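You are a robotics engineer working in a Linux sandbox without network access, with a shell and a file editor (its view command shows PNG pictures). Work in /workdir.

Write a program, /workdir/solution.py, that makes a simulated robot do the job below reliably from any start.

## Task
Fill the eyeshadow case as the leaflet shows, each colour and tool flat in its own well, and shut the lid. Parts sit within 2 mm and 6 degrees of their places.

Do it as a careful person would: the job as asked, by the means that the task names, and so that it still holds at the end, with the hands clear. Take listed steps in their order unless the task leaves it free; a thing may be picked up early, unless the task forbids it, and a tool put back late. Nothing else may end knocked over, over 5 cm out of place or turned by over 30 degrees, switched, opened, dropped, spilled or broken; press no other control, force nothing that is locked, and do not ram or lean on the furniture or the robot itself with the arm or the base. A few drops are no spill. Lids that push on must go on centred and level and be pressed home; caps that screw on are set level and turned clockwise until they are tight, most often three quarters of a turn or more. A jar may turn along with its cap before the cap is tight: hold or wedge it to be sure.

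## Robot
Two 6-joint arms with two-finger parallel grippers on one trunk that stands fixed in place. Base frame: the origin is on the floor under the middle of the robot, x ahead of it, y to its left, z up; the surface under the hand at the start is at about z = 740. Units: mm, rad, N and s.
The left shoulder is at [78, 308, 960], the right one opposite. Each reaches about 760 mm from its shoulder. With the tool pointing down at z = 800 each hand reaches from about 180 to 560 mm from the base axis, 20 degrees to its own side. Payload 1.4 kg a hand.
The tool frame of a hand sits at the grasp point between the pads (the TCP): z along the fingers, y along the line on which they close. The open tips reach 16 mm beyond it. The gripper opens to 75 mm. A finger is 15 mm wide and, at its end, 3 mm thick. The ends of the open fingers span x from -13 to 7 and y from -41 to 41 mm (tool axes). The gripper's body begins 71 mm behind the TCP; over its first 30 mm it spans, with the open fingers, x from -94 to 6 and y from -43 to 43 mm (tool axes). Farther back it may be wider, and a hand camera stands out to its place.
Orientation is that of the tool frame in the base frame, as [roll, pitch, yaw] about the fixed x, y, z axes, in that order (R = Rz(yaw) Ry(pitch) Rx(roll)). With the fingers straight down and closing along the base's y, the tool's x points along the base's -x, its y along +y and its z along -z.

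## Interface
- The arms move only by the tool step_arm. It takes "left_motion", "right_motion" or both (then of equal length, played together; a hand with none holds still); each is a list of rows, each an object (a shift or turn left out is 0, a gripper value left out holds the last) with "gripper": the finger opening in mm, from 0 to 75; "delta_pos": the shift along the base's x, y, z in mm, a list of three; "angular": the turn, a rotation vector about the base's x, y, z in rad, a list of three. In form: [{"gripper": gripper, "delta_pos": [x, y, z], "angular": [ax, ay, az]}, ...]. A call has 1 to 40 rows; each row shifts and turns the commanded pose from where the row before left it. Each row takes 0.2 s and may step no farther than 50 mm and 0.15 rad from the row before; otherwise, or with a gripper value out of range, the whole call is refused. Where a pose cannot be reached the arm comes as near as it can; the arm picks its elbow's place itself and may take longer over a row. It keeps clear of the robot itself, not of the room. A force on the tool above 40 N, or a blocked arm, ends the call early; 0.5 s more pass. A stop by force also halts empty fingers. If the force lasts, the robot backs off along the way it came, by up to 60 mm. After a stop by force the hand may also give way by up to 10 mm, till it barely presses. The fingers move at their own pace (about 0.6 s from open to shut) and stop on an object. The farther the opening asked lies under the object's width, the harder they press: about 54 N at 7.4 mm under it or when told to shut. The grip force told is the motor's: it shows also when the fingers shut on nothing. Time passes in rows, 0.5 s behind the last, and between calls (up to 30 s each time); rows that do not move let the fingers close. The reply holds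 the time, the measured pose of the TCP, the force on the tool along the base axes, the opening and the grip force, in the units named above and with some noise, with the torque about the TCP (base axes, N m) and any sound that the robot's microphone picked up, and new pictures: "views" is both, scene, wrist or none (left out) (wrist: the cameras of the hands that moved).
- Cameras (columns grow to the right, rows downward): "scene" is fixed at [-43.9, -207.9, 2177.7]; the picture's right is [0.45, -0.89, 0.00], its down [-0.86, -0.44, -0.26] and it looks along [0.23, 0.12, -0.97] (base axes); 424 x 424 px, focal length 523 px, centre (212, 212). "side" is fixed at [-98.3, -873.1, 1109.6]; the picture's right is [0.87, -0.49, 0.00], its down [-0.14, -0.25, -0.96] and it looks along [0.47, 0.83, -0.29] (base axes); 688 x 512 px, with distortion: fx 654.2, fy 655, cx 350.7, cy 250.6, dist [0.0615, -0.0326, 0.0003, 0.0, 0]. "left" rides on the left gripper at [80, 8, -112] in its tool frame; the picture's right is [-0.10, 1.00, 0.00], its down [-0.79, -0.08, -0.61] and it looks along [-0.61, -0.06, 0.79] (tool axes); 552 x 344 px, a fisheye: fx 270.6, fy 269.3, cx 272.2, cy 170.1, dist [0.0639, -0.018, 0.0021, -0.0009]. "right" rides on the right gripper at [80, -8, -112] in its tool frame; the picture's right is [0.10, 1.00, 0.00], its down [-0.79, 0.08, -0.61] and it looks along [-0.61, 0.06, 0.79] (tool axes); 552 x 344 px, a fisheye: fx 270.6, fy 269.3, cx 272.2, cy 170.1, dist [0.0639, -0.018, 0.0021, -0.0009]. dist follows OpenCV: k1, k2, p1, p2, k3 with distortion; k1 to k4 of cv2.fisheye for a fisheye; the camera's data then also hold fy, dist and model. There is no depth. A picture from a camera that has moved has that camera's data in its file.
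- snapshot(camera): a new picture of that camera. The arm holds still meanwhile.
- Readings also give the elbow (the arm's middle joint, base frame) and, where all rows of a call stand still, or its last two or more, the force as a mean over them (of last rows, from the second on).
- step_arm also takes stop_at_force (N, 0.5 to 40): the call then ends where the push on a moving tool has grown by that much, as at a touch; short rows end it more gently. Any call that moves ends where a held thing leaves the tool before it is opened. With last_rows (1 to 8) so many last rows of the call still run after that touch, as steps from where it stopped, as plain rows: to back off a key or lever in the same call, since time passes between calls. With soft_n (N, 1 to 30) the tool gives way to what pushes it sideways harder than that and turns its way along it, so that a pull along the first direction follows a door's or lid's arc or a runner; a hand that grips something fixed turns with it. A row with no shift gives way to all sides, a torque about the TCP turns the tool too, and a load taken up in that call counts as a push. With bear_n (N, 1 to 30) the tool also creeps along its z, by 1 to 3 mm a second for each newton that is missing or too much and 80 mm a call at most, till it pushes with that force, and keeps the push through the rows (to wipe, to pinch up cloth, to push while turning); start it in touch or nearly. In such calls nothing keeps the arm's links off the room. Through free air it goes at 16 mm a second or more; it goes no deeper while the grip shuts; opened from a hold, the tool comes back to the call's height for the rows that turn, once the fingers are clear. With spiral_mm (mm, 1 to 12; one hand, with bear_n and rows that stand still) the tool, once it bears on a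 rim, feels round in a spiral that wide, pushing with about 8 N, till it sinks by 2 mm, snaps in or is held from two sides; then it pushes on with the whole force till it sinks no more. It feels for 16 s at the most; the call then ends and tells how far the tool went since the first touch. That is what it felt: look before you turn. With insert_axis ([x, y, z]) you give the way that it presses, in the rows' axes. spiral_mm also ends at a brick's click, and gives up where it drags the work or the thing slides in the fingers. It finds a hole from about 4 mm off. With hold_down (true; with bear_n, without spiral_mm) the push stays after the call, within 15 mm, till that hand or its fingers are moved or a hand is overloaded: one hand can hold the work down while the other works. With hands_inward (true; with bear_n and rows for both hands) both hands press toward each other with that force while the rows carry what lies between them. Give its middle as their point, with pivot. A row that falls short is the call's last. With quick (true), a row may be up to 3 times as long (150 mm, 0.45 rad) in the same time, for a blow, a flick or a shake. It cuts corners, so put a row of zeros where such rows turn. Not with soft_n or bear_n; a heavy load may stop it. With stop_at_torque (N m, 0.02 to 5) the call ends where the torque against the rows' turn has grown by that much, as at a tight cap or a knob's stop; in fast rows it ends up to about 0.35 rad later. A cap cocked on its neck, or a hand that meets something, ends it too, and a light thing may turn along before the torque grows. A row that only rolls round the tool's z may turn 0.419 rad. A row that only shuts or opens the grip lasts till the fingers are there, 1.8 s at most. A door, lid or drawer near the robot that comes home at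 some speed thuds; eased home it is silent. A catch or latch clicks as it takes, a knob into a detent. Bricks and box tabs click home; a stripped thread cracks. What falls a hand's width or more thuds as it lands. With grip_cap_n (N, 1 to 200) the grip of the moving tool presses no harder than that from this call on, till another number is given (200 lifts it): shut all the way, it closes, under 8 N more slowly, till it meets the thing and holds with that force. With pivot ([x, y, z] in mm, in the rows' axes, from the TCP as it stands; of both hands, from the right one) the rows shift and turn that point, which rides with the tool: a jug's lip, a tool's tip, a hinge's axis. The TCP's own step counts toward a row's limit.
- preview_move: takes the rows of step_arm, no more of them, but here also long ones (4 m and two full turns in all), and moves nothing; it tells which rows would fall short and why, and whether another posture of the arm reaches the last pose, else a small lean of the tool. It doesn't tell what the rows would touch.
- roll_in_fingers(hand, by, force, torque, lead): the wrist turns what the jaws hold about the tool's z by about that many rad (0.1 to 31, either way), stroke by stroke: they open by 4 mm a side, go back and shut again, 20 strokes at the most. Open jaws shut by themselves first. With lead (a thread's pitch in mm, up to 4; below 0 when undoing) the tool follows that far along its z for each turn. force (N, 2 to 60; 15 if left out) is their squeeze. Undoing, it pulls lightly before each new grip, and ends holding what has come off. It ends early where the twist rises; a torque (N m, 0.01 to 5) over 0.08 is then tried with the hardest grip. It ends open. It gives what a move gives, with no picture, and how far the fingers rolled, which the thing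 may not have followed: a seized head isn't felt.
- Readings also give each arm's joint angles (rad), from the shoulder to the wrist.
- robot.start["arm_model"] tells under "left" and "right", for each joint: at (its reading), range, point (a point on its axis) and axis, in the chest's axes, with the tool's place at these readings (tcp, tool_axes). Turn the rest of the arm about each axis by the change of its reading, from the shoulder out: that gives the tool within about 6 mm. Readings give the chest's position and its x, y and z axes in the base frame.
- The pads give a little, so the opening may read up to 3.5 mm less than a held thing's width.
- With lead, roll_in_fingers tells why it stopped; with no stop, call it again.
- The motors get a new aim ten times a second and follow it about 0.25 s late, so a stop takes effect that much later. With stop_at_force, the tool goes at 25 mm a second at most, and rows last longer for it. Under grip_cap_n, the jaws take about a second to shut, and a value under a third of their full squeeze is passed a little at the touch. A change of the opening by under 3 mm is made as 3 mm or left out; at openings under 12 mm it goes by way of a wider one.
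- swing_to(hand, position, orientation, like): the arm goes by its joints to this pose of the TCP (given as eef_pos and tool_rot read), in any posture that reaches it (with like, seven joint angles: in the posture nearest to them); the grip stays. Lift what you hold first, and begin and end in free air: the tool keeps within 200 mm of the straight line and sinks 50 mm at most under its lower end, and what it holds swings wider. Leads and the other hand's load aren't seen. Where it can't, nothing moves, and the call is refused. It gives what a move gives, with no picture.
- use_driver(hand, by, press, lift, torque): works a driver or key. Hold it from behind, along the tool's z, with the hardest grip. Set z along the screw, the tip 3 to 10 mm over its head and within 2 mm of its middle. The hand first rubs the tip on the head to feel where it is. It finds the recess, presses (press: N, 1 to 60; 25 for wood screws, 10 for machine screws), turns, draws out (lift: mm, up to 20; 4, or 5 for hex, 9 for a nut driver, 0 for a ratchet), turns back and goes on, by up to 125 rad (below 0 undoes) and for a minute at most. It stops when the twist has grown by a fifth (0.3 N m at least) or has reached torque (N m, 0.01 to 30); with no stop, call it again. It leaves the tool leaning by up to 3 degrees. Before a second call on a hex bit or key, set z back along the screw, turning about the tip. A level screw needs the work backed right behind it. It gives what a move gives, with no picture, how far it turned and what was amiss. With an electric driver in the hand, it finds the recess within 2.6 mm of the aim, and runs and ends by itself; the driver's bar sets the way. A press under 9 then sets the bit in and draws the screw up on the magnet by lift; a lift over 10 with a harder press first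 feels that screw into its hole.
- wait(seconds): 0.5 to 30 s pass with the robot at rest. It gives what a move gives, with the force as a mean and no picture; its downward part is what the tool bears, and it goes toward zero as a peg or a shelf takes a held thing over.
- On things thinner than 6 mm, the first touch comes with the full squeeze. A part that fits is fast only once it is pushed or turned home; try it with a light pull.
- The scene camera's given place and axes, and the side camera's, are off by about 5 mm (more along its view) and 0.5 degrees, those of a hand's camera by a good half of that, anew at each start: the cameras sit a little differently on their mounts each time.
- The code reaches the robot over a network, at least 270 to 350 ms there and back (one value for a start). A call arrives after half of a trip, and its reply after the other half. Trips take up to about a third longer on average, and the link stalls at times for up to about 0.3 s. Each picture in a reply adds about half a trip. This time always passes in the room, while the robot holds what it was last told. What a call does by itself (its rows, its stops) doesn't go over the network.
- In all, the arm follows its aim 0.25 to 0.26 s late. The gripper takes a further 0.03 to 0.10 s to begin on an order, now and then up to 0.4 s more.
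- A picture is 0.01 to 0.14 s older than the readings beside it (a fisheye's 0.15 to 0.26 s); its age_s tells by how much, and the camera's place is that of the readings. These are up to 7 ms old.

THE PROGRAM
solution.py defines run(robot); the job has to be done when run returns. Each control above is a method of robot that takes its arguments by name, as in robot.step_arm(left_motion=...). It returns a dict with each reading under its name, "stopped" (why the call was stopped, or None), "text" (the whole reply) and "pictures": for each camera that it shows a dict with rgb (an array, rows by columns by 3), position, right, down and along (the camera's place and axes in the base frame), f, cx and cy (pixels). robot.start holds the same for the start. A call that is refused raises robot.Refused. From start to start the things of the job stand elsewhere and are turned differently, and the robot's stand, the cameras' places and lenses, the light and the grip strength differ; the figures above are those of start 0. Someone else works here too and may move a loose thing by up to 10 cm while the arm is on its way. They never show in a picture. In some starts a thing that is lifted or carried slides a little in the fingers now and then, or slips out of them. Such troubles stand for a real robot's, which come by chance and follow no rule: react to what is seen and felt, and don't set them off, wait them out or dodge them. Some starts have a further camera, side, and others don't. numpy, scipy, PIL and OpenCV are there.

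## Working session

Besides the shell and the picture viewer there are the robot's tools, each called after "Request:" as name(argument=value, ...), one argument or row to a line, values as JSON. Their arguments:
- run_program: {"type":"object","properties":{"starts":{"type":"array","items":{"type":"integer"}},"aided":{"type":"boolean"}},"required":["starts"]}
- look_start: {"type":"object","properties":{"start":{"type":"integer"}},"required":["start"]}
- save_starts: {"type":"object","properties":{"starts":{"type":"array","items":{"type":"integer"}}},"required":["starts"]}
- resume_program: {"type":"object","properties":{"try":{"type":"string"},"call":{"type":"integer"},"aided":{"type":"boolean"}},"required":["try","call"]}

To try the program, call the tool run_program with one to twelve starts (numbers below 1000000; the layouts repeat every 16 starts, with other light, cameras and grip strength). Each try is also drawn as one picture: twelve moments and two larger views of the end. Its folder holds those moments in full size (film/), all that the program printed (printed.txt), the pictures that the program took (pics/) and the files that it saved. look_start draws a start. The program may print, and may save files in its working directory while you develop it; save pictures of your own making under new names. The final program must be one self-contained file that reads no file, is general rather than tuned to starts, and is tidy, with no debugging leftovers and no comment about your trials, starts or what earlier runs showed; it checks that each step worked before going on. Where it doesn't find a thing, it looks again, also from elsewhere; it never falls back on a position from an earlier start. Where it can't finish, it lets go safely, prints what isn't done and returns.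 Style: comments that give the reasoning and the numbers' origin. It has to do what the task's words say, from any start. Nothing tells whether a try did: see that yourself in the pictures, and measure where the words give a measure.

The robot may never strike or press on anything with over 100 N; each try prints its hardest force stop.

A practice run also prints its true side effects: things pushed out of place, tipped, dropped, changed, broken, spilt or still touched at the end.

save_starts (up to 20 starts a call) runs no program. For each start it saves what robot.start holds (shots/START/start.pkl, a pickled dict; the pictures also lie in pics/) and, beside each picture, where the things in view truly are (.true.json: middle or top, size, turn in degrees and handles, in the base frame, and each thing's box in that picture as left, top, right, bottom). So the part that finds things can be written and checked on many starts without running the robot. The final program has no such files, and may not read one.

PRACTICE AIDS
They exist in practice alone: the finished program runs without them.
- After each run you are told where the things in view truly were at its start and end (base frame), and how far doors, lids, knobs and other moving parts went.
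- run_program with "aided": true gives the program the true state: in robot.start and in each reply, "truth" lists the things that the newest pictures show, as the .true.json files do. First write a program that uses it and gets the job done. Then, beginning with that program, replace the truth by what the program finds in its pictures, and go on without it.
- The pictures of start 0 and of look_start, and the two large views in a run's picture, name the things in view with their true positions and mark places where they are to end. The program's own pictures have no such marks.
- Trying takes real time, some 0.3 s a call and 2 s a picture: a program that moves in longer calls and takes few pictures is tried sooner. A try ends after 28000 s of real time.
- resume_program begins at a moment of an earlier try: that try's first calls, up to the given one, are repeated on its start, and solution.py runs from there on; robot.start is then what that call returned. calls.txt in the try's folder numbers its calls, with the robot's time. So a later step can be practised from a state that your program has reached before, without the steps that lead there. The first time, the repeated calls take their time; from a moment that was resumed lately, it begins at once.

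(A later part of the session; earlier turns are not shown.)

```bash
cd /workdir; cat dev/p4_pans.py
```

```text
# ---------------------------------------------------------------- finding pans

# Brightness, and two colour differences that count double: the metal round the powder has every brightness.
OPPONENT = np.array([[1, 1, 1], [3, -3, 0], [1.7, 1.7, -3.4]], np.float32).T / 3


def board_colour(view):
    """The grey board's colour in this picture, against which all others are taken; None if it is not in sight."""
    x, y = np.meshgrid(np.arange(-100, 215, 12.0), np.arange(-330, 335, 12.0))
    X = np.stack([x.ravel(), y.ravel(), np.full(x.size, BOARD_Z)], 1)
    X = X[(np.abs(case.local(X)[:, 1]) > CASE[1] + 12) | (case.local(X)[:, 0] < -CASE[0] - 8)]
    uv = view.pixel(X)
    seen = view.shows(uv, 8) & (unit(X - view.p)[:, 2] < -0.4)
    return np.median(view.sample(view.rgb, uv[seen]), axis=0) if seen.sum() > 20 else None


def patches(view):
    """Outlines of evenly coloured, convex patches that could be a pan's face."""
    smooth = cv2.GaussianBlur(np.sqrt(view.rgb + 8), (0, 0), 1.0) @ OPPONENT
    slope = np.sqrt((cv2.Sobel(smooth, -1, 1, 0) ** 2 + cv2.Sobel(smooth, -1, 0, 1) ** 2).sum(2))
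    found = []
    for level in np.percentile(slope, 35) * np.array([9, 5.5, 3.6, 2.6, 2.0]):
        even = cv2.morphologyEx(((slope < level) & (view.hidden == 0)).astype(np.uint8), cv2.MORPH_OPEN, np.ones((3, 3)))
        _, labels, stats, middles = cv2.connectedComponentsWithStats(even, connectivity=4)
        spots = view.on_level(middles, BOARD_Z)
        mm = np.linalg.norm(spots - view.p, axis=1) / view.f[0]
        area = stats[:, 4] * mm ** 2
        for k in np.nonzero((stats[:, 4] > 25) & (area > 60) & (area < 2000) & (mm < 2))[0]:
            x, y, w, h, count = stats[k]
            hull = cv2.convexHull(np.argwhere(labels[y:y + h, x:x + w] == k)[:, ::-1].astype(np.int32))[:, 0] + [x, y]
            if count > 0.85 * cv2.contourArea(hull) and all(np.linalg.norm(middles[k] - m) > 2.5 for m, _ in found):
                found.append((middles[k], hull.astype(float)))
    return [hull for _, hull in found]


def widened(uv, pixels):
    ring = pixels * np.array([heading(a)[:2] for a in np.arange(12) * np.pi / 6])
    return cv2.convexHull((uv[:, None] + ring).reshape(-1, 2).astype(np.float32))[:, 0]


def poses_of(view, uv, shape):
    """The poses in which a face of this shape has the outline's middle and second moments."""
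    rays = view.ray(uv)
    axis = unit(rays.mean(0))
    right = unit(np.cross(view.R[:, 1], axis))
    frame = np.c_[right, np.cross(axis, right), axis]
    flat = 1000 * rays @ frame[:, :2] / (rays @ axis)[:, None]
    m = cv2.moments(flat.astype(np.float32))
    middle = np.array([m["m10"], m["m01"]]) / m["m00"]
    sizes, axes = np.linalg.eigh(np.array([[m["mu20"], m["mu11"]], [m["mu11"], m["mu02"]]]) / m["m00"])
    root = axes * np.sqrt(np.maximum(sizes, 1e-3)) @ axes.T
    # Stretched to equal moments a rectangle is a square, whose sides show its turn.
    angle = rad(cv2.minAreaRect(((flat - middle) @ np.linalg.inv(root)).astype(np.float32))[2])
    for spin in (0.0,) if shape.round else (angle, angle + np.pi / 2):
        A = root @ turn([0, 0, spin])[:2, :2] / shape.moments
        _, s, vt = np.linalg.svd(A)
        for sign in (-1, 1):
            long, short = (frame @ np.vstack([A / s[0], sign * np.sqrt(1 - (s[1] / s[0]) ** 2) * vt[1]])).T
            yield view.p + frame @ np.r_[middle, 1000] / s[0], np.c_[long, -short, np.cross(short, long)]


class Sight:
    """Where a face's outline runs in one picture: going outward, the first clear step away from its colour.

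    Blur moves that step inward by some 0.2 mm, more or less so with colour and lens: `grow` is this likely error.
    """
    grow = -0.2

    def __init__(self, view, shape, p, R, reach):
        self.view, self.edge = view, shape.edge
        inner = view.pixel(p + np.concatenate([shape.edge[::2, 0] * 0.3, shape.edge[:, 0] * 0.62]) @ R.T)
        inner = view.sample(view.rgb, inner[view.shows(inner, 1)])
        uv, n = across(view, placed(self.edge, p, R))
        seen = view.shows(uv - n * reach, 2) & view.shows(uv + n * 2, 2)
        self.index, self.uv, self.n = np.zeros(0, int), uv[:0], n[:0]
        self.shown, self.colour, self.rim = seen.mean(), np.ones(3), 0.0
        if len(inner) < 12 or seen.sum() < 8:
            return
        self.colour = np.median(inner, axis=0)
        s, rgb = profiles(view, view.rgb, uv[seen], n[seen], reach)
        change = ndi.gaussian_filter1d((rgb - self.colour) @ OPPONENT, 2.0, axis=1)
        offset, good = self.steps(s, change)
        self.index, self.uv, self.n = np.nonzero(seen)[0][good], (uv[seen] + n[seen] * offset[:, None])[good], n[seen][good]
        if good.any():
            self.rim = np.median(np.where(np.abs(s - offset[:, None]) < 1.2, change[..., 0], -np.inf).max(1)[good])

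    def steps(self, s, change):
        slope = 4 * np.gradient(np.linalg.norm(change, axis=2), axis=1)
        least = np.maximum(0.4 * slope.max(1, keepdims=True), 2.5)
        top = (slope >= least) & (slope >= np.roll(slope, -1, 1)) & (slope >= np.roll(slope, 1, 1))
        first = top[:, 2:].argmax(1) + 2
        offset, height = peaks(s, np.where(np.arange(len(s)) <= first[:, None] + 1, slope, 0))
        return offset, height >= least[:, 0]

    def misfit(self, p, R, grow, shift=0.0):
        edge = self.edge[self.index]
        return ((self.view.pixel(p + (edge[:, 0] + grow * edge[:, 2]) @ R.T) + shift - self.uv) * self.n).sum(1)


class RimSight(Sight):
    """Against the dark case, the outer edge of the bright rim is the plainer one: the steepest fall in brightness."""
    grow = 0.6

    def steps(self, s, change):
        offset, fall = peaks(s, -4 * np.gradient(change[..., 0], axis=1))
        return offset, fall > 4


class ToolSight(Sight):
    """Where a handle's outline runs in one picture: the steepest fall of its tinge."""
    grow = 0.0

    def __init__(self, view, shape, p, R, reach):
        self.view, self.edge = view, shape.outline((view.p - p) @ R)
        uv, n = across(view, placed(self.edge, p, R))
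        seen = view.shows(uv - n * 2, 2) & view.shows(uv + n * 2, 2)
        s, tinge = profiles(view, shape.tinge(view), uv, n, reach)
        offset, fall = peaks(s, -4 * ndi.gaussian_filter1d(tinge, 2.5, axis=1, order=1))
        good = seen & (fall > 0.05)
        self.index, self.uv, self.n, self.shown = np.nonzero(good)[0], (uv + n * offset[:, None])[good], n[good], seen.mean()


class Fit:
    """The pose of a face that best explains some sights, held near (p, R) within `spread` (mm and 0.01 rad).

    Each outline may be too large or small by `give` mm, and each earlier picture shifted by `sway` pixels.
    """

    def __init__(self, shape, sights, p, R, spread, floor=None, give=0.3, sway=1.2):
        count = len(sights)

        def pose(x):
            return p + x[:3], R @ turn(0.01 * x[3:6])

        def misfit(x):
            at, axes = pose(x)
            shifts = np.r_[x[6 + count:], 0, 0].reshape(-1, 2)
            out = [s.misfit(at, axes, s.grow + grow, shift) for s, grow, shift in zip(sights, x[6:], shifts)]
            if floor is not None:
                out.append(np.full(25, 0.2 * (shape.hull(at, axes)[:, 2].min() - floor)))
            return np.concatenate(out)

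        spread = np.r_[spread, np.full(count, give), np.full(2 * count - 2, sway)]
        if shape.tool:
            spread[3] = 0.01  # a turn about its own axis does not show
        x = solve(misfit, np.zeros(len(spread)), spread, 0.7, 0.5, rounds=3)
        self.shape, self.sights, (self.p, self.R), self.grow = shape, sights, pose(x), sights[-1].grow + x[5 + count]
        r = misfit(x)
        found = sum(len(s.index) for s in sights)
        shown = sum(s.shown * len(s.edge) for s in sights)
        self.support = (np.abs(r[:found]) < (1.2 if shape.tool else 0.7)).sum() / max(shown, 1)
        self.cost = 0.5 * np.log1p((r / 0.5) ** 2).sum() + 0.8 * (shown - found) + ((x / spread) ** 2).sum()
        self.tilt = np.arccos(np.clip(self.R[2, 2], -1, 1))


FREE = np.array([30, 30, 30, 50, 50, 50])
FLAT = np.array([30, 30, 1.0, 1.0, 1.0, 50])


def levelled(R):
    return turn([0, 0, np.arctan2(R[1, 0], R[0, 0])])


def rest(shape, sights, p, R):
    """The likeliest way in which a pan near this pose rests: flat on a surface, or leaning with its foot on one."""
    eye, fits = sights[-1].view.p, []
    for floor in (TABLE_Z, BOARD_Z, 0.0, WELL_Z, WELL_Z + HEIGHT) + (REST_Z,) * shape.tool:
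        for axes, spread in ((levelled(R), FLAT), (R, FREE)):
            flat = spread is FLAT
            rise = -shape.hull(np.zeros(3), axes)[:, 2].min()
            scale = (floor + rise - eye[2]) / (p[2] - eye[2])
            at = eye + (p - eye) * scale
            hull = shape.hull(at, axes)
            foot = at if flat else hull[hull[:, 2].argmin()]
            surface = 0.0 if floor > BOARD_Z else floor
            borne = outside(at, *RESTS) < 0 if floor == REST_Z else ground(foot, -4) <= surface <= ground(foot, 4)
            if borne and floor in (0.0, WELL_Z) and (flat or floor == WELL_Z):
                borne = case.sinks(hull if flat else foot) == (floor == WELL_Z)
            if abs(scale - 1) > 0.17 or not borne or (flat and R[2, 2] < 0.9):
                continue
            fit = Fit(shape, sights, at, axes, spread, None if flat else floor)
            hull = shape.hull(fit.p, fit.R)
            # Nothing reaches into the board, and a pan can only lean where there is an edge to lean on.
            fit.cost += max(0, (np.minimum(ground(hull, -2), BOARD_Z) - hull[:, 2]).max() - 1.5) ** 2
            # It seldom lies on top of others, or on the board among the rests.
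            fit.cost += 6 * (floor > 0) + 4 * (shape.tool and floor == BOARD_Z and outside(at, *RESTS) < 0)
            if not flat:
                propped = floor > BOARD_Z or (ground(hull, 3).max() > floor and fit.tilt > 0.2)
                fit.cost += 3 if propped or fit.tilt > 1.35 else 9
            fit.floor, fit.flat = floor, flat
            fits.append(fit)
    return min(fits, key=lambda f: f.cost, default=None)


def misfits(shape, colour, dim=0.0):
    """How badly each name fits a colour. Shade changes the hue little, the brightness much, the more so by `dim`."""
    names = {**{n: c for n, c in COLOUR.items() if SHAPE[n] is shape}, **OTHERS}
    known, colour = np.array(list(names.values())), np.maximum(colour, 0.01)
    shade = np.log(colour.sum() / known.sum(1))
    hue = np.log((colour / np.exp(shade)[:, None] + 0.2) / (known + 0.2))
    return dict(zip(names, np.hypot(np.linalg.norm(hue, axis=1) / 0.05, (shade + 0.2 * dim) / (0.16 + 0.08 * dim))))


def named(fit):
    sight = fit.sights[-1]
    if fit.shape.tool:
        fit.name = next(name for name in TOOLS if TOOLS[name] is fit.shape)
        fit.doubt = 8 * (1 - fit.support) + np.linalg.norm(fit.p - sight.view.p) / 200
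        return fit
    fit.misfits = misfits(fit.shape, sight.colour / sight.view.board, max(fit.tilt, 1.0 * (case.distance(fit.p) < 0)))
    fit.name, fit.doubt = min(fit.misfits.items(), key=lambda item: item[1])
    if fit.name in ("black", "well"):
        fit.name = "black" if sight.rim > 0.08 * sight.view.board.mean() and fit.grow < sight.grow + 0.9 else "well"
    fit.doubt += 8 * (1 - fit.support) + np.linalg.norm(fit.p - sight.view.p) / 200
    return fit


def may_be(fit, name):
    """Whether a face could have this colour. In the hand's shadow white, grey and bare metal look much alike."""
    return named(fit).name == name or not fit.shape.tool and name != "black" and fit.misfits[name] < min(fit.misfits.values()) + 1.8


def follow(view, shape, p, R, reaches=(3.5, 2.5), spread=FREE, give=0.4, floor=None, dark=False):
    """The thing near a guessed pose, by whichever kind of outline is the cleaner; None if it is not there."""
    fits = []
    dark = dark or case.distance(view.on_level(view.pixel(p), 0.0)) < 10
    for kind in (ToolSight,) if shape.tool else (Sight, RimSight) if dark else (Sight,):
        at, axes = p, R
        for reach in reaches:
            fit = Fit(shape, [kind(view, shape, at, axes, reach)], p, R, spread, floor, give)
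            at, axes = fit.p, fit.R
            if fit.support < 0.4:
                break
        fits += [fit] * int(fit.support > 0.7)
    return min(fits, key=lambda fit: fit.cost, default=None)


def find_pans(view, near=None, radius=0.0):
    """All faces in a picture, or those round a place, each as the list of its possible poses, best first."""
    found = []
    for uv in patches(view):
        spot = view.on_level(uv.mean(0), BOARD_Z)
        away = np.linalg.norm(spot - view.p)
        if near is not None and np.linalg.norm((spot - near)[:2]) > radius + 20 or view.p[2] < 0.3 * away:
            continue
        fits = []
        colour = np.median(view.sample(view.rgb, (uv + uv.mean(0)) / 2), axis=0) / view.board
        for shape in (ROUND, DEEP):
            if min(min(misfits(shape, colour, dim).values()) for dim in (0, 1.2)) > 6:
                continue
            # A patch ends two to four pixels inside its edge, the farther the stronger the contrast.
            for p, R in (pose for pixels in (2.2, 3.7) for pose in poses_of(view, widened(uv, pixels), shape)):
                if any(f.shape is shape and f.support > 0.9 and f.R[:, 2] @ R[:, 2] > 0.96 for f in fits):
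                    continue
                if abs(np.linalg.norm(p - view.p) / away - 1) < 0.3 and R[2, 2] > -0.3 and unit(view.p - p) @ R[:, 2] > 0.22:
                    fit = follow(view, shape, p, R, give=0.01)
                    fit = fit and fit.sights[0].shown > 0.6 and rest(shape, fit.sights, fit.p, fit.R)
                    if fit and fit.support > 0.7 and fit.R[2, 2] > -0.25 and unit(view.p - fit.p) @ fit.R[:, 2] > 0.22:
                        fits.append(named(fit))
        fits = sorted((f for f in fits if f.name != "well" and f.doubt < 8), key=lambda f: f.cost / len(f.shape.edge))
        if fits:
            found.append([f for k, f in enumerate(fits) if f.shape is fits[0].shape and all(f.R[:, 2] @ g.R[:, 2] < 0.99 for g in fits[:k])])
    found.sort(key=lambda fits: fits[0].cost)
    return [f for k, f in enumerate(found) if all(np.linalg.norm(f[0].p - g[0].p) > 9 for g in found[:k])]


def find_tools(view):
    """The tools in a picture: streaks of a handle's tinge and size, with something that stands out beyond one end."""
    found = []
    for shape in TOOLS.values():
        tinge = cv2.morphologyEx(shape.tinge(view), cv2.MORPH_CLOSE, np.ones((5, 5)))
        fits = []
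        for level in (0.42, 0.58, 0.74):
            _, labels, stats, _ = cv2.connectedComponentsWithStats(((tinge > level) & (view.hidden == 0)).astype(np.uint8))
            for k in np.nonzero((stats[:, 4] > 150) & (stats[:, 4] < 6000))[0]:
                X = view.on_level(np.argwhere(labels == k)[:, ::-1], 0.0)
                along = np.linalg.svd(X - X.mean(0), full_matrices=False)[2][0]
                low, high = np.percentile(X @ along, [1, 99])
                scale = np.ptp(shape.stations) / (high - low + 1)
                if not 0.8 < scale < 1.25 or not 1.2 < (X @ np.cross(UP, along)).std() < 4.5:
                    continue
                middle = X.mean(0) + along * ((low + high) / 2 - X.mean(0) @ along)
                middle = view.p + (middle - view.p) * min(scale, 1.15)
                ways = []
                for way in (along, -along):
                    p = middle - way * shape.stations[[0, -1]].mean()
                    beyond = p + np.arange(26, 35, 2.0)[:, None, None] * way + np.array([[0], [-7], [7]]) * np.cross(UP, way)
                    shade = np.log(np.maximum(view.sample(view.rgb, view.pixel(beyond)), 0) / view.board + 0.2)
                    ways.append((np.linalg.norm((shade[:, 1:] - shade[:, :1]) @ OPPONENT, axis=2).min(1).mean(), p, way))
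                (butt, _, _), (tip, p, way) = sorted(ways, key=lambda w: w[0])
                fit = follow(view, shape, p + UP * HEIGHT / 2, np.c_[way, np.cross(UP, way), UP], (5, 3, 2.5), FREE * [1, 1, 1, 1, 0.1, 1], 0.2)
                fit = fit and fit.sights[0].shown > 0.93 and rest(shape, fit.sights, fit.p, fit.R)
                if fit and fit.support > 0.7 and tip > 0.1:
                    fits.append(named(fit))
                    fit.doubt += 4 * butt / tip
        found += [[min(fits, key=lambda f: f.doubt)]] if fits else []
    return found
```

```bash
cd /workdir; cat dev/p6_move.py dev/p7_plan.py
```

```text
# ---------------------------------------------------------------- moving

class Stuck(Exception):
    """A step cannot be done from where things are."""


class Mover:
    """The two arms, moved one at a time while the other waits at its side of the table."""

    def __init__(self, robot):
        self.robot = robot
        self.arms = [Arm(name, robot.start) for name in HANDS]
        self.room, self.busy, self.reply, self.clicked = None, None, robot.start, False

    def note_reply(self, reply):
        self.reply = reply
        self.clicked |= "click" in reply["text"]
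        for arm in self.arms:
            arm.read(reply)

    def send(self, arm, aims=(), still=0, opening=None, learn=0.25, **options):
        """Run the arm through these aims, then `still` rows with a new opening if given. False if it ended early."""
        before = arm.q
        pairs = arm.rows(aims, arm.opening) if len(aims) else []
        arm.opening = arm.opening if opening is None else float(np.clip(opening, 0, 75))
        pairs += [({"gripper": arm.opening}, pairs[-1][1] if pairs else arm.command)] * still
        arm.steps += len(pairs)
        for k in range(0, len(pairs), 40):
            self.note_reply(self.robot.step_arm(**{arm.name + "_motion": [row for row, _ in pairs[k:k + 40]]}, **options))
            # After a stop, or a row that fell short, the robot counts the next shift from about where the tool is.
            if self.reply["stopped"] or "out of reach" in self.reply["text"]:
                LOG('STOPPED', self.reply["stopped"], arm.name, arm.pose()[0], arm.pose()[1][:, 2], np.degrees(arm.q).round()) #DEV
                arm.command, arm.adrift = arm.chain.forward(arm.motors), True
                return False
            arm.command = pairs[k:k + 40][-1][1]
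        # A joint that has just moved trails its aim by its friction.
        lag = arm.aim - arm.motors
        for k, way in enumerate((-1, 1)):
            fresh = (way * (arm.q - before) > 0.004) & (not arm.adrift) & (way * lag > 0.1 * arm.FRICTION) & (way * lag < 2.2 * arm.FRICTION)
            arm.lag[k] += learn * fresh * (lag - arm.lag[k])
        return True

    def anchor(self, arm):
        """In free air: give the command as a whole pose, so that the robot and the program agree on it again."""
        p, R = arm.command
        try:
            self.note_reply(self.robot.swing_to(hand=arm.name, position=p.tolist(), like=self.reply[arm.name + "_joint angles"],
                                                orientation=Rotation.from_matrix(R).as_euler("xyz").tolist()))
            arm.adrift, arm.steps = bool(self.reply["stopped"]), 0
        except self.robot.Refused as why:
            LOG('anchor refused', why) #DEV
            pass

    def look(self, arm):
        """The view of a hand's camera. A picture is older than its readings, so the arm has to have stood still."""
        for _ in range(4):
            before = arm.pose()[0]
            self.send(arm, still=1, learn=0, views="wrist")
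            if arm.name in self.reply["pictures"] and np.linalg.norm(arm.pose()[0] - before) < 1.0:
                break
            LOG('not still', arm.pose()[0] - before) #DEV
        pictures = self.reply["pictures"] or self.robot.snapshot(camera=arm.name)["pictures"]
        return arm.view(pictures[arm.name])

    def grip(self, arm, opening):
        """Move the fingers alone. Their jolt shakes the joints toward the aim, so the aim is first set where they are."""
        self.send(arm, [arm.motors] * 2, still=2, opening=opening, learn=0)

    def glide(self, arm, p, R, speed=12):
        """One short move, with allowance for friction."""
        goal = arm.nearest(p, R)
        return self.send(arm, arm.paced([goal + arm.lead(goal - arm.q, 0.8)], speed), still=1)

    def settle(self, arm, p, R, beyond=0.0):
        """Come down on a pose from 7 mm over it, and go on for `beyond` mm.

        A joint that starts from rest jumps by a millimetre or two, but one that has run for a while trails its
        aim steadily. So each joint backs off and comes in from a known side, those not needed for sinking first.
        """
        goal = arm.nearest(p, R)
        down = arm.nearest(p - UP, R) - goal
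        sinking = np.abs(down) > 0.0008
        way = np.where(sinking, np.sign(down), [1, 1, -1, 1, 1, 1])
        start = goal - way * np.maximum(7 * np.abs(down), 0.006 + 2 * arm.PLAY)
        ahead, behind = arm.lead(way), arm.lead(-way)
        first = start + np.where((arm.q - start) * way < -0.002, ahead, behind)
        count = max(2, int(np.linalg.norm(arm.pose()[0] - p) / 6))
        aims = [*np.linspace(arm.aim, first, count + 1)[1:], first]
        aims += [start + (goal - start) * np.where(sinking, k / 4, min(k / 2.5, 1)) + ahead for k in (0.3, 1, 2, 3, 4)]
        aims += [goal + ahead + down * sinking * depth for depth in np.linspace(0, beyond, int(np.ceil(beyond / 1.8)) + 1)[1:]]
        if self.send(arm, aims, still=1, learn=0):
            lag = arm.aim - arm.motors
            clean = (way * lag > 0) & (way * lag < 2.5 * arm.FRICTION) & (beyond == 0)
            for k, sense in enumerate((-1, 1)):
                arm.lag[k] += 0.5 * (clean & (way == sense)) * (lag - arm.lag[k])
            LOG('  settle', (arm.pose()[0] - p) @ turn([0, 0, arm.bearing(p)]), (goal - arm.q) * 1e3, (lag * 1e3).round(), sinking * way) #DEV
        return arm.pose()[0] - p

    def drag(self, arm, point, shift, press, pull):
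        """Slide a point that touches the case by a few mm, and end with these forces (N) downward and onward.

        The wrist's two soft joints make the shift, and the shoulder bears down. The other joints only take their
        share of the load, and so stay where their friction holds them.
        """
        levers, move = arm.levers(point), np.zeros(6)
        move[3:5] = np.linalg.solve(levers[3:5, :2].T, shift[:2])
        move[1] = -(move @ levers)[2] / levers[1, 2]
        lead = arm.lead(np.r_[0, -levers[1, 2], 0, move[3:5] / 4, 0])
        pressing = arm.motors + lead * [1, 1, 1, 0, 0, 1] + levers @ (-press * UP) / arm.STIFFNESS
        goal = arm.motors + move + lead + levers @ (pull * unit(shift) - press * UP) / arm.STIFFNESS
        return self.send(arm, np.linspace(pressing, goal, 8), still=2, learn=0)

    def track(self, arm, poses, speed):
        """Follow a path closely, with allowance for friction all along it."""
        way = np.array([arm.nearest(*pose) for pose in poses])
        return self.send(arm, arm.paced(list(way + arm.lead(np.gradient(way, axis=0))), speed), still=1, learn=0)

    def route(self, arm, p, R):
        """Joint poses that lead to a pose, as low as is clear: what slips out on the way should not fall far."""
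        (here, axes), goal, width = arm.pose(), arm.nearest(p, R), max(arm.width, arm.opening)
        points = np.concatenate([finger_points(width), body_points(width)])
        best = (-np.inf, None)
        for height in (-99, 33, 39, 48, 62, 90, 130, 170):
            for front in (False, True):
                ends = [(at + UP * max(0, height - at[2]), a) for at, a in ((here, axes), (p, R))]
                poses = ends[:1] + [(np.r_[min(at[0], 20), at[1:]], a) for at, a in ends if front and at[0] > 20] + ends[1:]
                corners = [arm.q] + [arm.nearest(*pose) for pose in poses] + [goal]
                way = [arm.pose(q) for a, b in zip(corners[1:-2], corners[2:-1]) for q in np.linspace(a, b, 14)]
                X = np.array([at + points @ a.T for at, a in way])
                gap = np.minimum(self.room.gap(X), X[..., 2] - ground(X, 5)).min(1)
                # The arm strays some 10 mm from a fast path; a held pan hangs 5 mm below the tips.
                spare = gap.min() - min(16, max(gap[0], 6) - 1, max(gap[-1], 6) - 1) if height < 0 else gap.min() - 16
                if spare >= 0 and (height > 0 or gap.min() > 14 or np.linalg.norm(p - here) < 25):
                    return corners[1:]
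                if gap.min() > best[0] + 2 and height > 0:
                    best = (gap.min(), corners[1:])
        LOG('tight route', best[0]) #DEV
        return best[1]

    def travel(self, arm, p, R, opening=None):
        if self.busy not in (None, arm):
            self.park(self.busy)
        self.busy = arm
        if opening is not None:
            arm.opening = float(opening)
        corners = self.route(arm, p, R)
        last = next((c for c in corners[-2::-1] if np.abs(c - corners[-1]).max() > 0.01), arm.q)
        # Coming down, the soft arm is late anyway; the allowance for friction is kept small.
        corners[-1] = corners[-1] + arm.lead(corners[-1] - last, 0.6)
        arrived = self.send(arm, arm.paced(corners, 42), still=1)
        if arrived and (arm.adrift or arm.steps > 150 and arm.opening > arm.width - 2):
            self.anchor(arm)
        elif not arrived and not self.reply["stopped"]:
            arm.refused.append(corners[-1])
        return arrived

    def park(self, arm):
        q = arm.chain.inverse(arm.chain.base * [1, 1, 0] + [170, 190 * arm.side, 930], tool_axes(0.84 * arm.side))[0]
        self.send(arm, arm.paced(self.route(arm, *arm.pose(q)) if self.room else [q], 45))
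        self.busy = None

    def look_at(self, arm, target, distance=175, facing=(), unlike=(), opening=None):
        """A picture of a place. The camera should see the sides `facing`, and not from the directions `unlike`."""
        place, _ = arm.mount()
        width = arm.opening if opening is None else opening
        options = []
        for yaw in arm.bearing(target) + rad([0, -30, 30, -60, 60, -90, 90, -110, 110]):
            for pitch in rad([0, 15, 30, 42, -18, -36]):
                R = tool_axes(yaw, pitch)
                # The picture is free of the fingers up to 29 degrees from the tool's axis, and wide to the sides.
                for aside in (0, -0.5, 0.5):
                    sight = R @ unit([-0.33, aside, 1])
                    for far in (1, 1.25, 1.6, 2.1):
                        p = target - sight * distance * far - R @ place
                        cost = 3 * (far - 1) + abs(aside) + 0.2 * abs(wrap(yaw - arm.bearing(target)))
                        cost += sum(12 * max(0, 0.75 + sight @ n) for n in facing)
                        cost += sum(14 * max(0, 0.5 - np.linalg.norm(sight - unit(target - eye))) for eye in unlike)
                        options += [(cost, p, R)] * int(22 < p[2] < 260)
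        best = (np.inf,)
        for cost, p, R in sorted(options, key=lambda option: option[0]):
            if cost > best[0]:
                break
            cost += 0.5 * arm.effort(p, R)
            if cost < best[0]:
                best = min(best, (cost + 2 * self.room.crowding(p - 10 * UP, R, width), p, R), key=lambda option: option[0])
        if best[0] == np.inf:
            raise Stuck("there is no clear place to look from")
        self.travel(arm, *best[1:], opening)
        return self.look(arm)


# ---------------------------------------------------------------- choosing grips and places

def axes_from(y, z):
    return np.c_[np.cross(y, z), y, z]


class Grip:
    """A tool pose (p, R) that takes a thing at the pose `found`, and the thing's width and pose in the fingers."""

    def __init__(self, arm, shape, found, p, R, width, cost, kind):
        self.arm, self.shape, self.found, self.p, self.R = arm, shape, found, p, R
        self.width, self.cost, self.kind = width, cost, kind
        self.hold(*found, p, R)

    def hold(self, at, axes, p, R):
        self.at, self.axes = (at - p) @ R, R.T @ axes

    def tool(self, at, axes):
        """The tool's pose when the thing has this one."""
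        R = axes @ self.axes.T
        return at - R @ self.at, R

    def thing(self):
        """The thing's pose now."""
        p, R = self.arm.pose()
        return p + R @ self.at, R @ self.axes


def grounded(fit):
    """Whether a thing lies about level on firm ground, so that the fingertips can feel for its height."""
    return fit.tilt < 0.26 and fit.floor <= 0


def bite(fit, at, normal, R, width):
    """Where the tool, turned so, gets the most of a thing's side between its pads: the place, and a cost."""
    middle = at - normal * HEIGHT / 2
    down = unit(-UP + R[2, 1] * R[:, 1])
    points = np.concatenate([finger_points(width), finger_points(width + fit.shape.slack)]) @ R.T
    starts = middle - R @ [1, 0, TIP] + np.arange(-7, 7.1)[:, None] * np.cross(down, R[:, 1])
    X = starts[:, None] + points
    if grounded(fit):
        gap, limit = 0.5, ((X - at) @ normal + HEIGHT - fit.shape.bare).min(1) / -(down @ normal)
    else:
        gap, limit = 2, 2 if fit.flat else 4
    deepest = np.minimum((X[..., 2] - ground(X, 2) - gap).min(1) / -down[2], limit)
    places = starts + deepest[:, None] * down
    x, _, z = np.moveaxis((middle + np.arange(-4, 4.1)[:, None] * normal - places[:, None]) @ R, -1, 0)
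    # How far points up the thing's side lie within the pad, whose rear edge slants by 48 degrees.
    depth = np.minimum.reduce([TIP - z, 6.2 - x, 0.74 * (x + 4.3) + 0.67 * (TIP - z)])
    held = np.clip(0.4 + depth / 3, 0, 1).sum(1) - 0.01 * np.abs(x[:, 4] - 1)
    if fit.shape.tool and fit.floor != WELL_Z:
        held -= 2 * np.maximum(2.3 - depth[:, 4], 0)
    best = held.argmax()
    return places[best], np.inf if held[best] < 1.8 else 0.4 * max(0, 7 - 1.5 * grounded(fit) - held[best]) ** 2


def grips(room, arm, fit):
    """All ways for an arm to take a thing by two opposite sides."""
    shape = fit.shape
    if shape.tool:
        # A round handle can be taken with any lean about its axis.
        frames = [fit.R @ turn([lean, 0, 0]) for lean in rad([0, 9, -9, 17, -17, 24, -24, 30, -30, 36, -36])]
        sides = [(axes, way * axes[:, 1], HEIGHT, way) for axes in frames for way in (-1, 1)]
        pitches = [0, 12, 24, 35, -12, -24]
    else:
        spin = arm.bearing(fit.p) - np.arctan2(fit.R[1, 0], fit.R[0, 0]) if shape.round and fit.flat else 0.0
        count = 24 if shape.round else 4
        sides = [(fit.R, fit.R @ heading(spin + 2 * np.pi * k / count), 2 * shape.half[k % 2], 0 if shape.round else k)
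                 for k in range(count)]
        pitches = [0, 7, 14, 21, 27, 33, 38, 43, 47, 50, -10, -20, -30, -38] if fit.tilt < 0.26 else np.arange(-135, 136, 15)
    for axes, y, width, kind in sides:
        at = fit.p + (axes[:, 2] - fit.R[:, 2]) * HEIGHT / 2
        for pitch in pitches:
            R = axes_from(y, turn(-y * rad(pitch)) @ -axes[:, 2])
            if R[2, 2] > -0.5 or abs(y[2]) > 0.6 or arm.effort(at - R[:, 2] * TIP - 8 * heading(arm.bearing(at)), R) == np.inf:
                continue
            p, cost = bite(fit, at, axes[:, 2], R, width)
            cost += arm.effort(p, R)
            if cost < np.inf:
                cost += room.crowding(p, R, width + shape.slack, fit.p, low=True)
            if cost < np.inf:
                yield Grip(arm, shape, (at, axes), p, R, width, cost, (kind, pitch))


def lowest(shape, at, axes, z):
    """The place `at`, raised or lowered till the thing's lowest point is at height z."""
    return at + UP * (z - shape.hull(at, axes)[:, 2].min())


class Entry:
    """A way into a well, which leaves a thing only 0.9 mm of play: less than the arm's scatter.

    So the thing comes down tilted by `slope` and some mm short, where its low edge cannot miss the well, and is
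    then drawn `ahead` till that edge meets the wall. Let go there, it drops in. All is relative to the case.
    """

    def __init__(self, grip, name, level, slope, walls):
        self.axes, self.walls, self.ahead = turn(np.cross(UP, slope)) @ level, np.array(walls), unit(sum(walls))
        self.at = lowest(grip.shape, WELL[name] + HEIGHT * self.axes[:, 2], self.axes, 0.0)
        self.suit(grip)
        # The pads' rubber does not slide on the case, so the fingertips should stay clear of it.
        self.cost = 0.6 * max(0, 5.2 - self.headroom) ** 2 + 4 * np.linalg.norm(slope) if self.headroom > 2 else np.inf

    def suit(self, grip):
        """The edge dips till the fingertips meet the case, or the thing's underside the rim."""
        p, R = grip.tool(self.at, self.axes)
        self.headroom = (p + finger_points(grip.width) @ R.T)[:, 2].min()
        self.dip = min(self.headroom, 3.5)

    def pose(self, short=0.0):
        return case.pose(self.at - short * self.ahead - self.dip * UP, self.axes)


SHORT = 4.2


def entries(room, grip, name):
    """Ways to bring a held thing into its well, best first."""
    shape, arm, seat, found = grip.shape, grip.arm, case.seat(name)[0], []
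    closing = grip.axes[1]
    if shape.round:
        spins = arm.bearing(seat) - np.arctan2(case.R[1, 0], case.R[0, 0]) + rad([0, -20, 20, -45, 45, -70, 70, -90, 90])
        ways = [(turn(UP * (spin + np.pi / 2 - np.arctan2(closing[1], closing[0]))), [rad(a) * heading(spin) * way for a in (13, 16, 19)],
                 [heading(spin) * way]) for spin in spins for way in (-1, 1)]
    elif shape.tool:
        ways = [(SEATED, [-rad(a) * SEATED[:, 0] for a in (7, 9, 11, 13, 15)], [-SEATED[:, 0]])]
    else:
        # A corner goes first. The drop from finger to finger is the smaller one, as it lowers a fingertip.
        drops = [np.where(np.abs(closing[:2]) > 0.7, 3.0, drop) / (2 * shape.half) for drop in (4.5, 6.0, 7.5)]
        ways = [(level, [level[:, :2] @ (drop * (a, b)) for drop in drops], [a * level[:, 0], b * level[:, 1]])
                for level in (SEATED, SEATED.T) for a in (-1, 1) for b in (-1, 1)]
    for level, slopes, walls in ways:
        entry = min((Entry(grip, name, level, slope, walls) for slope in slopes), key=lambda e: e.cost)
        entry.cost += arm.effort(*grip.tool(*entry.pose())) if entry.cost < np.inf else 0
        found.append(entry)
    best = np.inf
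    for entry in sorted(found, key=lambda e: e.cost):
        entry.cost += np.inf if entry.cost >= best else max(
            room.crowding(*grip.tool(*entry.pose(short)), grip.width + slack, seat, low=True) for short, slack in ((SHORT, 0), (0, 10)))
        best = min(best, entry.cost)
    return sorted((e for e in found if e.cost < np.inf), key=lambda e: e.cost)


def resting_places(room, arms, goal, fit):
    """Free spots on the board for a thing, and their cost by how well one arm reaches both them and the goal."""
    x, y = np.meshgrid(np.arange(-82, 171, 21.0), np.arange(-315, 316, 21.0))
    X = np.stack([x.ravel(), y.ravel(), np.full(x.size, BOARD_Z + HEIGHT)], 1)
    size = fit.shape.half[0] if fit.shape.round else np.linalg.norm(fit.shape.half)
    gap = np.minimum.reduce([room.gap(X, fit.p), case.distance(X), 10 - outside(X, *BOARD)]) - size
    far = np.min([np.maximum(np.linalg.norm((X - a.base())[:, :2], axis=1), np.linalg.norm((goal - a.base())[:2])) for a in arms], 0)
    cost = (np.maximum(far - 470, 0) / 70) ** 2 + np.linalg.norm(X - fit.p, axis=1) / 300 + 3 * np.maximum(0, 1 - gap / 35) ** 2
    return X[gap > 12], cost[gap > 12]


def landings(fit):
    """The tilts of a thing's seen side at which it may be let go, each with a cost.

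    Up to 45 degrees it falls flat. A pan that lies face down cannot be turned that far in one go, since the hand
    only swings through some 90 degrees over the board; it is first stood on its rim, where it has 18 degrees' grace.
    """
    flat = [(tilt, (tilt / 20) ** 2) for tilt in ([0] if fit.flat and fit.name != "metal" else [0, 15, -15, 30, -30, 45, -45])]
    if fit.name != "metal":
        return flat
    upright = [(way * tilt, 5 + ((tilt - 90) / 7) ** 2) for way in (-1, 1) for tilt in (80, 85, 90)]
    return [(180 + tilt, cost) for tilt, cost in flat] + (upright if fit.tilt < 1.3 else [])


def lay_downs(room, grip, spots, tilts):
    """Ways to set a held thing down on the board with one of these tilts, best first: (cost, its place, its axes)."""
    arm, shape, found = grip.arm, grip.shape, []
    places, costs = spots
    reach = np.linalg.norm((places - arm.base())[:, :2], axis=1)
    normal = grip.axes[:, 2]
    for tilt, extra in tilts:
        # The thing's normal lies in the plane of the pads; the tool's pitch sets its tilt.
        pitch = wrap(np.arctan2(-normal[0], -normal[2]) + rad(tilt))
        if not rad(-48) < pitch < rad(54):
            continue
        middle = 380 + 160 * np.sin(pitch)
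        for k in np.argsort(costs + (np.maximum(np.abs(reach - middle) - 100, 0) / 50) ** 2)[:4]:
            for yaw in arm.bearing(places[k]) + rad([0, -45, 45, -90, 90]):
                axes = tool_axes(yaw, pitch) @ grip.axes
                at = lowest(shape, places[k], axes, BOARD_Z)
                p, R = grip.tool(at, axes)
                drop = max(0, BOARD_Z + 0.5 - (p + finger_points(grip.width) @ R.T)[:, 2].min())
                cost = costs[k] + 0.5 * arm.effort(p, R) + 0.3 * drop + extra
                if cost < min(f[0] for f in found + [(np.inf,)]):
                    found.append((cost + room.crowding(p + drop * UP, R, grip.width + 12, at, low=True), at + drop * UP, axes))
    return sorted((f for f in found if f[0] < np.inf), key=lambda f: f[0])


def shoves(room, arm, fit):
    """Ways to push a flat thing that lies too far off for a grip: (cost, the tool's places at both ends, its axes).

    A push is worth what it gains toward the arm, or what it lets a second push, straight inward, gain. So a thing
    behind the board's edge is first sent round its corner.
    """
    size, lengths = np.linalg.norm(fit.shape.corners, axis=1).max(), np.arange(0, 81, 5.0)

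    def free(start, way):
        X = start + lengths[1:, None] * way
        # What it nearly touches already may stay that near; fingers need room beside it in the end.
        clear = (ground(X, size - 1) <= fit.floor) & (ground(X) >= fit.floor)
        clear &= room.gap(X, fit.p) > min(size + 6, room.gap(start[None], fit.p)[0] - 1)
        return lengths[:np.argmin(np.r_[clear, False]) + 1]

    def remoteness(p):
        walled = (ground(p, size + 8) > fit.floor) + (room.gap(p[None], fit.p)[0] < size + 15)
        return max(np.linalg.norm((p - arm.base())[:2]), 630) + 10 * walled

    def prospects(p):
        inward = -heading(arm.bearing(p))
        return np.array([remoteness(p), min(remoteness(p + more * inward) for more in free(p, inward))])

    bearing, now = arm.bearing(fit.p), prospects(fit.p)
    for way in map(heading, bearing + np.arange(3, 14) * np.pi / 8):
        gain, length = min(((min(prospects(fit.p + length * way) - now + [0, 15]) + 0.1 * length, length)
                            for length in free(fit.p, way)[2:]), default=(0, 0))
        for pitch in rad([20, 30, 38, 44, 48, 52, 55, 58]) if gain < -8 else ():
            # A flat face of the shut fingers, their front or a back, stands square to the push.
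            z = tool_axes(bearing, pitch)[:, 2]
            face = unit(way - UP * (way @ z) / z[2])
            for y in (face, -face, np.cross(z, face)):
                R = axes_from(y, z)
                tips = (finger_points(0) @ R.T)[finger_points(0)[:, 2] == TIP]
                p = fit.p - way * (size + 7 + 6 * max(0, -face[2]) + (tips @ way).max())
                p = p - np.cross(UP, way) * (tips @ np.cross(UP, way)).mean() + UP * (fit.floor - tips[:, 2].min() - p[2])
                end = p + (length + 7) * way
                cost = gain / 8 + arm.effort(p, R) + 0.3 * arm.effort(end, R)
                if cost < np.inf and all(tip_height(at, R, 0) > -0.5 for at in (p, end)):
                    cost += max(room.crowding(at, R, 0, fit.p, low=True) for at in np.linspace(p, end, 4))
                    yield cost, p, end, R


def tip_height(p, R, width):
    """How far the fingers are from the ground under them."""
    X = p + finger_points(width) @ R.T
    return (X[:, 2] - ground(X)).min()


STRADDLE = 60.0  # the opening round the lid's side, which is 8 mm deep with its skirt


def straddle(arm, angle, radius, ahead):
    """A tool pose with a finger on either face of the lid, coming in over the lid's side edge.

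    The fingers point inward, `ahead`, and the more down the lower the lid is, so that the hand stays off the board.
    They roll only three quarters as far as the lid turns, which keeps the wrist within its range.
    """
    share = angle / LID_OPEN
    z = unit([ahead + 0.2 * share, -arm.side, 0.55 * share - 0.95])
    rolled = np.pi / 2 + 0.75 * (angle - np.pi / 2)
    across_lid = arm.side * np.array([np.sin(rolled), 0, np.cos(rolled)])
    R = axes_from(unit(np.cross(np.cross(z, across_lid), z)), z)
    # Both tips are 18 mm or more inside the edge, and the lid's plane runs midway between the fingers' ends.
    inset = 18 + abs(R[1, 1]) * STRADDLE / 2
    p = HINGE + radius * np.array([-np.cos(angle), 0, np.sin(angle)]) + [0, arm.side * (CASE[1] - inset / 2), 0]
    return case.pose(p + z * (inset / 2 / abs(z[1]) - TIP), R)
```

```bash
cd /workdir; cat dev/p8_find.py
```

```text
# ---------------------------------------------------------------- seeing where things are

class Finder(Mover):
    """The arms as carriers of their cameras, and a memory of what these have seen."""

    def __init__(self, robot):
        super().__init__(robot)
        self.seen = []  # for each loose thing its possible poses, best first

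    def set_up(self):
        for arm in self.arms:
            self.park(arm)
        for _ in range(3):
            p, yaw, leaflet, score = find_station(self.robot.snapshot(camera="scene")["pictures"]["scene"])
            if score > 0.45:
                break
        else:
            raise Stuck("the case is not in the scene camera's picture")
        LOG('station', p, yaw, leaflet, score) #DEV
        for arm in self.arms:
            arm.origin, arm.yaw = p, yaw
        case.p, case.R = np.zeros(3), np.eye(3)
        self.room = Room(leaflet, [arm.base() for arm in self.arms])
        for arm in self.arms:
            self.calibrate(arm)

    def calibrate(self, arm):
        """Learn the arm's and the camera's errors: from the fingers over the light board, then from the case."""
        def from_above(x, y, z, yaw, opening, pitch=0):
            p = np.array([x, y * arm.side, z], float)
            poses = [(p, tool_axes(arm.bearing(p) + yaw * arm.side, rad(a))) for a in range(pitch, 50, 4)]
            self.travel(arm, *min(poses, key=lambda pose: arm.effort(*pose)), opening)
            return self.look(arm)

        fingers = [from_above(-30, 250, 110, 0.3, 75)]
        self.grip(arm, 30)
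        fingers.append(self.look(arm))
        arm.find_fingers(fingers[0])
        # The first picture has to show an end of the case, or it could be anywhere along its sides.
        for first in ((-40, 150, 150, 0, 75), (-20, 190, 190, -0.6, 75), (-70, 90, 190, 0.6, 75)):
            arm.errors[:12], cases = 0, []
            for stop in (first, (-10, 60, 75, 0.8, 45), (0, 40, 70, -0.5, 45), (-10, 110, 65, 1.3, 45),
                         (10, 100, 100, -1.0, 45), (30, 10, 60, 0.2, 45, 24), (20, 130, 50, 0.4, 45)):
                cases.append(from_above(*stop))
                arm.find_case(cases[-1], 64 if len(cases) == 1 else 24)
                arm.calibrate(cases, fingers, (14, 8, 5))
            support = arm.calibrate(cases, fingers, (3, 3))
            LOG('calibrated', arm.name, support, arm.errors) #DEV
            if support > 0.75:
                break
        else:
            raise Stuck(f"the {arm.name} camera does not agree with its arm")
        arm.learnt = arm.errors.copy()
        for view in fingers[:1] + cases[::2]:
            arm.place(view)
            view.board = board_colour(view) if board_colour(view) is not None else view.board
            self.note(view)
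        for x, y in ((235, 250), (-70, 280), (-90, 90)):
            self.note(self.look_at(arm, np.array([x, y * arm.side, BOARD_Z]), 270))

    def note(self, view, near=None, radius=0.0):
        """Enter the things in a picture, or those round a place; better sights replace earlier ones of the same spot."""
        found = [fits for fits in find_pans(view, near, radius) + find_tools(view)
                 if all(np.linalg.norm(fits[0].p - case.seat(name)[0]) > 8 for name in self.room.filled)]
        for fits in found:
            # The leaflet's drawings and the robot's own parts can look like pans.
            fits[0].doubt += 3 * (self.room.fixed(fits[0].p) < -3)
            same = [old for old in self.seen if np.linalg.norm(old[0].p - fits[0].p) < 14]
            if all(fits[0].doubt < old[0].doubt + 1.5 * (near is not None) for old in same):
                self.seen = [old for old in self.seen if all(old is not s for s in same)] + [fits]
        self.forget()
        LOG('note', [(f[0].name, *f[0].p.round().astype(int).tolist(), round(np.degrees(f[0].tilt)), str(round(f[0].doubt, 1))) for f in found if f[0].doubt < 5]) #DEV
        return found

    def forget(self, place=None):
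        """Drop what was seen at a place, and renew the list of what the hands must keep off."""
        if place is not None:
            self.seen = [fits for fits in self.seen if np.linalg.norm((fits[0].p - place)[:2]) > 14]
        best = {fit.name: fit for fit in sorted((fits[0] for fits in self.seen), key=lambda f: -f.doubt) if fit.name not in self.room.filled}
        self.room.loose = [f[0] for f in self.seen if f[0].doubt < (5 if f[0] is best.get(f[0].name) else 3)]

    def nearer_arm(self, p):
        return min(self.arms, key=lambda arm: np.linalg.norm((p - arm.base())[:2]) - 60 * (arm is self.busy))

    def inspect(self, fits):
        """Look at a thing from near, and from a second side if one picture leaves its pose open. None if it is gone."""
        arm, sights = self.nearer_arm(fits[0].p), []
        arm.errors = arm.learnt.copy()
        for _ in range(3):
            place, rivals = fits[0].p, [f for f in fits if f.cost < fits[0].cost + 12]
            self.forget(place)
            self.room.loose.append(fits[0])
            view = self.look_at(arm, place, facing=[f.R[:, 2] for f in rivals[:2]], unlike=[s.view.p for s in sights or fits[0].sights],
                                opening=max(arm.opening, 45))
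            new = [f for f in self.note(view, place, 110) if np.linalg.norm(f[0].p - place) < 16]
            if not new:
                return None
            new = min(new, key=lambda f: f[0].doubt + (f[0].name != fits[0].name))
            sights = [s for s in sights if new[0].shape is fits[0].shape] + new[0].sights[-1:]
            if len(sights) == 1:
                if new[0].flat and fits[0].flat and new[0].name == fits[0].name != "metal" and new[0].floor == fits[0].floor:
                    return new[0]
                fits = new
                continue
            joint = [rest(f.shape, sights, f.p, f.R) for f in new + ([] if new[0].shape.tool else fits)]
            fits = sorted((named(f) for f in joint if f), key=lambda f: f.cost) or new
            if fits[0].support > 0.7 and fits[0].name != "well":
                self.forget(place)
                self.seen.append(fits[:1])
                self.forget()
                return fits[0]
            fits, sights = new, sights[-1:]
        return fits[0]

    def search(self, last):
        """Pictures of all the table within reach, beginning where a thing was last known to be; then from other sides."""
        places = [np.array([x, y, BOARD_Z]) for x in (-150, -20, 110, 240) for y in np.arange(-420, 421, 140.0)]
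        places = [p for p in places if self.room.fixed(p + 12 * UP) > -30 and min(np.linalg.norm(p - a.base()) for a in self.arms) < 760]
        places = [last] * 2 + sorted(places, key=lambda p: np.linalg.norm(p - last))
        eyes = []
        for place in places * 2:
            arm = self.nearer_arm(place)
            arm.errors = arm.learnt.copy()
            try:
                view = self.look_at(arm, place, 215, unlike=[eye for at, eye in eyes if at is place], opening=max(arm.opening, 45))
            except Stuck:
                continue
            eyes.append((place, view.p))
            yield view

    def find(self, name, last):
        """A thing's pose from near; or that of a pan of its shape which shows only its metal back."""
        views, limit = self.search(last), 4.0
        for _ in range(80):
            spots = [fits for fits in self.seen if fits[0].shape is SHAPE[name] and fits[0].name in (name, "metal")]
            spots = sorted(spots, key=lambda fits: fits[0].doubt + 1.5 * (fits[0].name != name))
            if spots and spots[0][0].doubt + 1.5 * (spots[0][0].name != name) < limit:
                last = spots[0][0].p
                try:
                    fit = self.inspect(spots[0])
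                except Stuck:
                    self.forget(last)
                    continue
                if fit and fit.shape is SHAPE[name] and fit.name in (name, "metal") and fit.doubt < 5:
                    return fit
                if fit and fit.name in (name, "metal"):
                    self.forget(fit.p)
                if fit is None and spots[0][0].doubt < 3:
                    views = self.search(last)
                continue
            view = next(views, None)
            if view is None:
                break
            self.note(view)
            limit = min(limit + 0.25, 7)
        raise Stuck(f"the {name} is not to be seen")

    def trim(self, arm, view, but=None):
        return arm.trim(view, [name for name in WELL if name not in self.room.filled and name != but])

    def find_case(self, arm):
        """Look for the case from higher up, as far round its last place as it may have been moved."""
        for distance in (260, 330):
            view = self.look_at(arm, case.p, distance)
            edge = placed(case_outline(case.local(view.p))[::3], np.zeros(3), case.R)
            case.p, yaw, _ = match(view, [(cv2.GaussianBlur(view.grey, (0, 0), 2), edge)], around(case.p[0], 120, 5),
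                                   around(case.p[1], 120, 5), around(0, 0.6, 0.04), 6)
            case.R = turn(yaw * UP) @ case.R
            LOG('case found at', case.p, yaw) #DEV
            if self.trim(arm, view):
                return
        raise Stuck("the case is not to be seen")

    def sits(self, arm, view, name):
        """Whether a thing lies in its well, by this picture and, if that leaves it open, by more from other sides.

        In the well it has 1 mm of play. With an edge on the rim it would be 3.8 mm higher at that side.
        """
        shape, sights, eyes = SHAPE[name], [], []
        while True:
            fit = seated(self.trim(arm, view, name), name)
            if fit:
                sights += fit.sights
                rise, off = misplaced(Fit(shape, sights, WELL[name], SEATED, AT_WELL, WELL_Z, 0.4, 0.4), name)
                LOG('sits?', name, len(sights), 'rise', rise, 'off', off, fit.p - WELL[name], np.degrees(fit.R[:2, 2]), fit.grow, fit.support) #DEV
                # One picture cannot tell a raised end of a tool from one that lies aside.
                if len(sights) > shape.tool and max(rise, off) < 1.5 + 0.2 * len(sights):
                    self.forget(case.seat(name)[0])
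                    self.room.filled.append(name)
                    return True
                if len(sights) > shape.tool and max(rise, off) > 5 - len(sights):
                    return False
            else: #DEV
                LOG('sits?', name, 'no outline') #DEV
            eyes.append(view.p)
            if len(eyes) == 2 + bool(sights):
                return False
            view = self.look_at(arm, case.seat(name)[0], 150, facing=[unit([-0.6, 0, 1])] * shape.tool, unlike=eyes, opening=max(arm.opening, 45))


AT_WELL = np.array([3, 3, 3, 12, 12, 4])


def seated(view, name):
    """A thing at its well, in a view that is relative to the case; None if it does not show there."""
    fit = view and follow(view, SHAPE[name], WELL[name], SEATED, (7, 4, 2.5), AT_WELL, floor=WELL_Z, dark=True)
    return fit if fit and fit.sights[0].shown > 0.6 and may_be(fit, name) else None


def misplaced(fit, name):
    """By how many mm a thing at its well is higher at one side, and off the middle."""
    return np.ptp(fit.shape.corners @ fit.R[2]), np.linalg.norm((fit.p - WELL[name])[:2])
```

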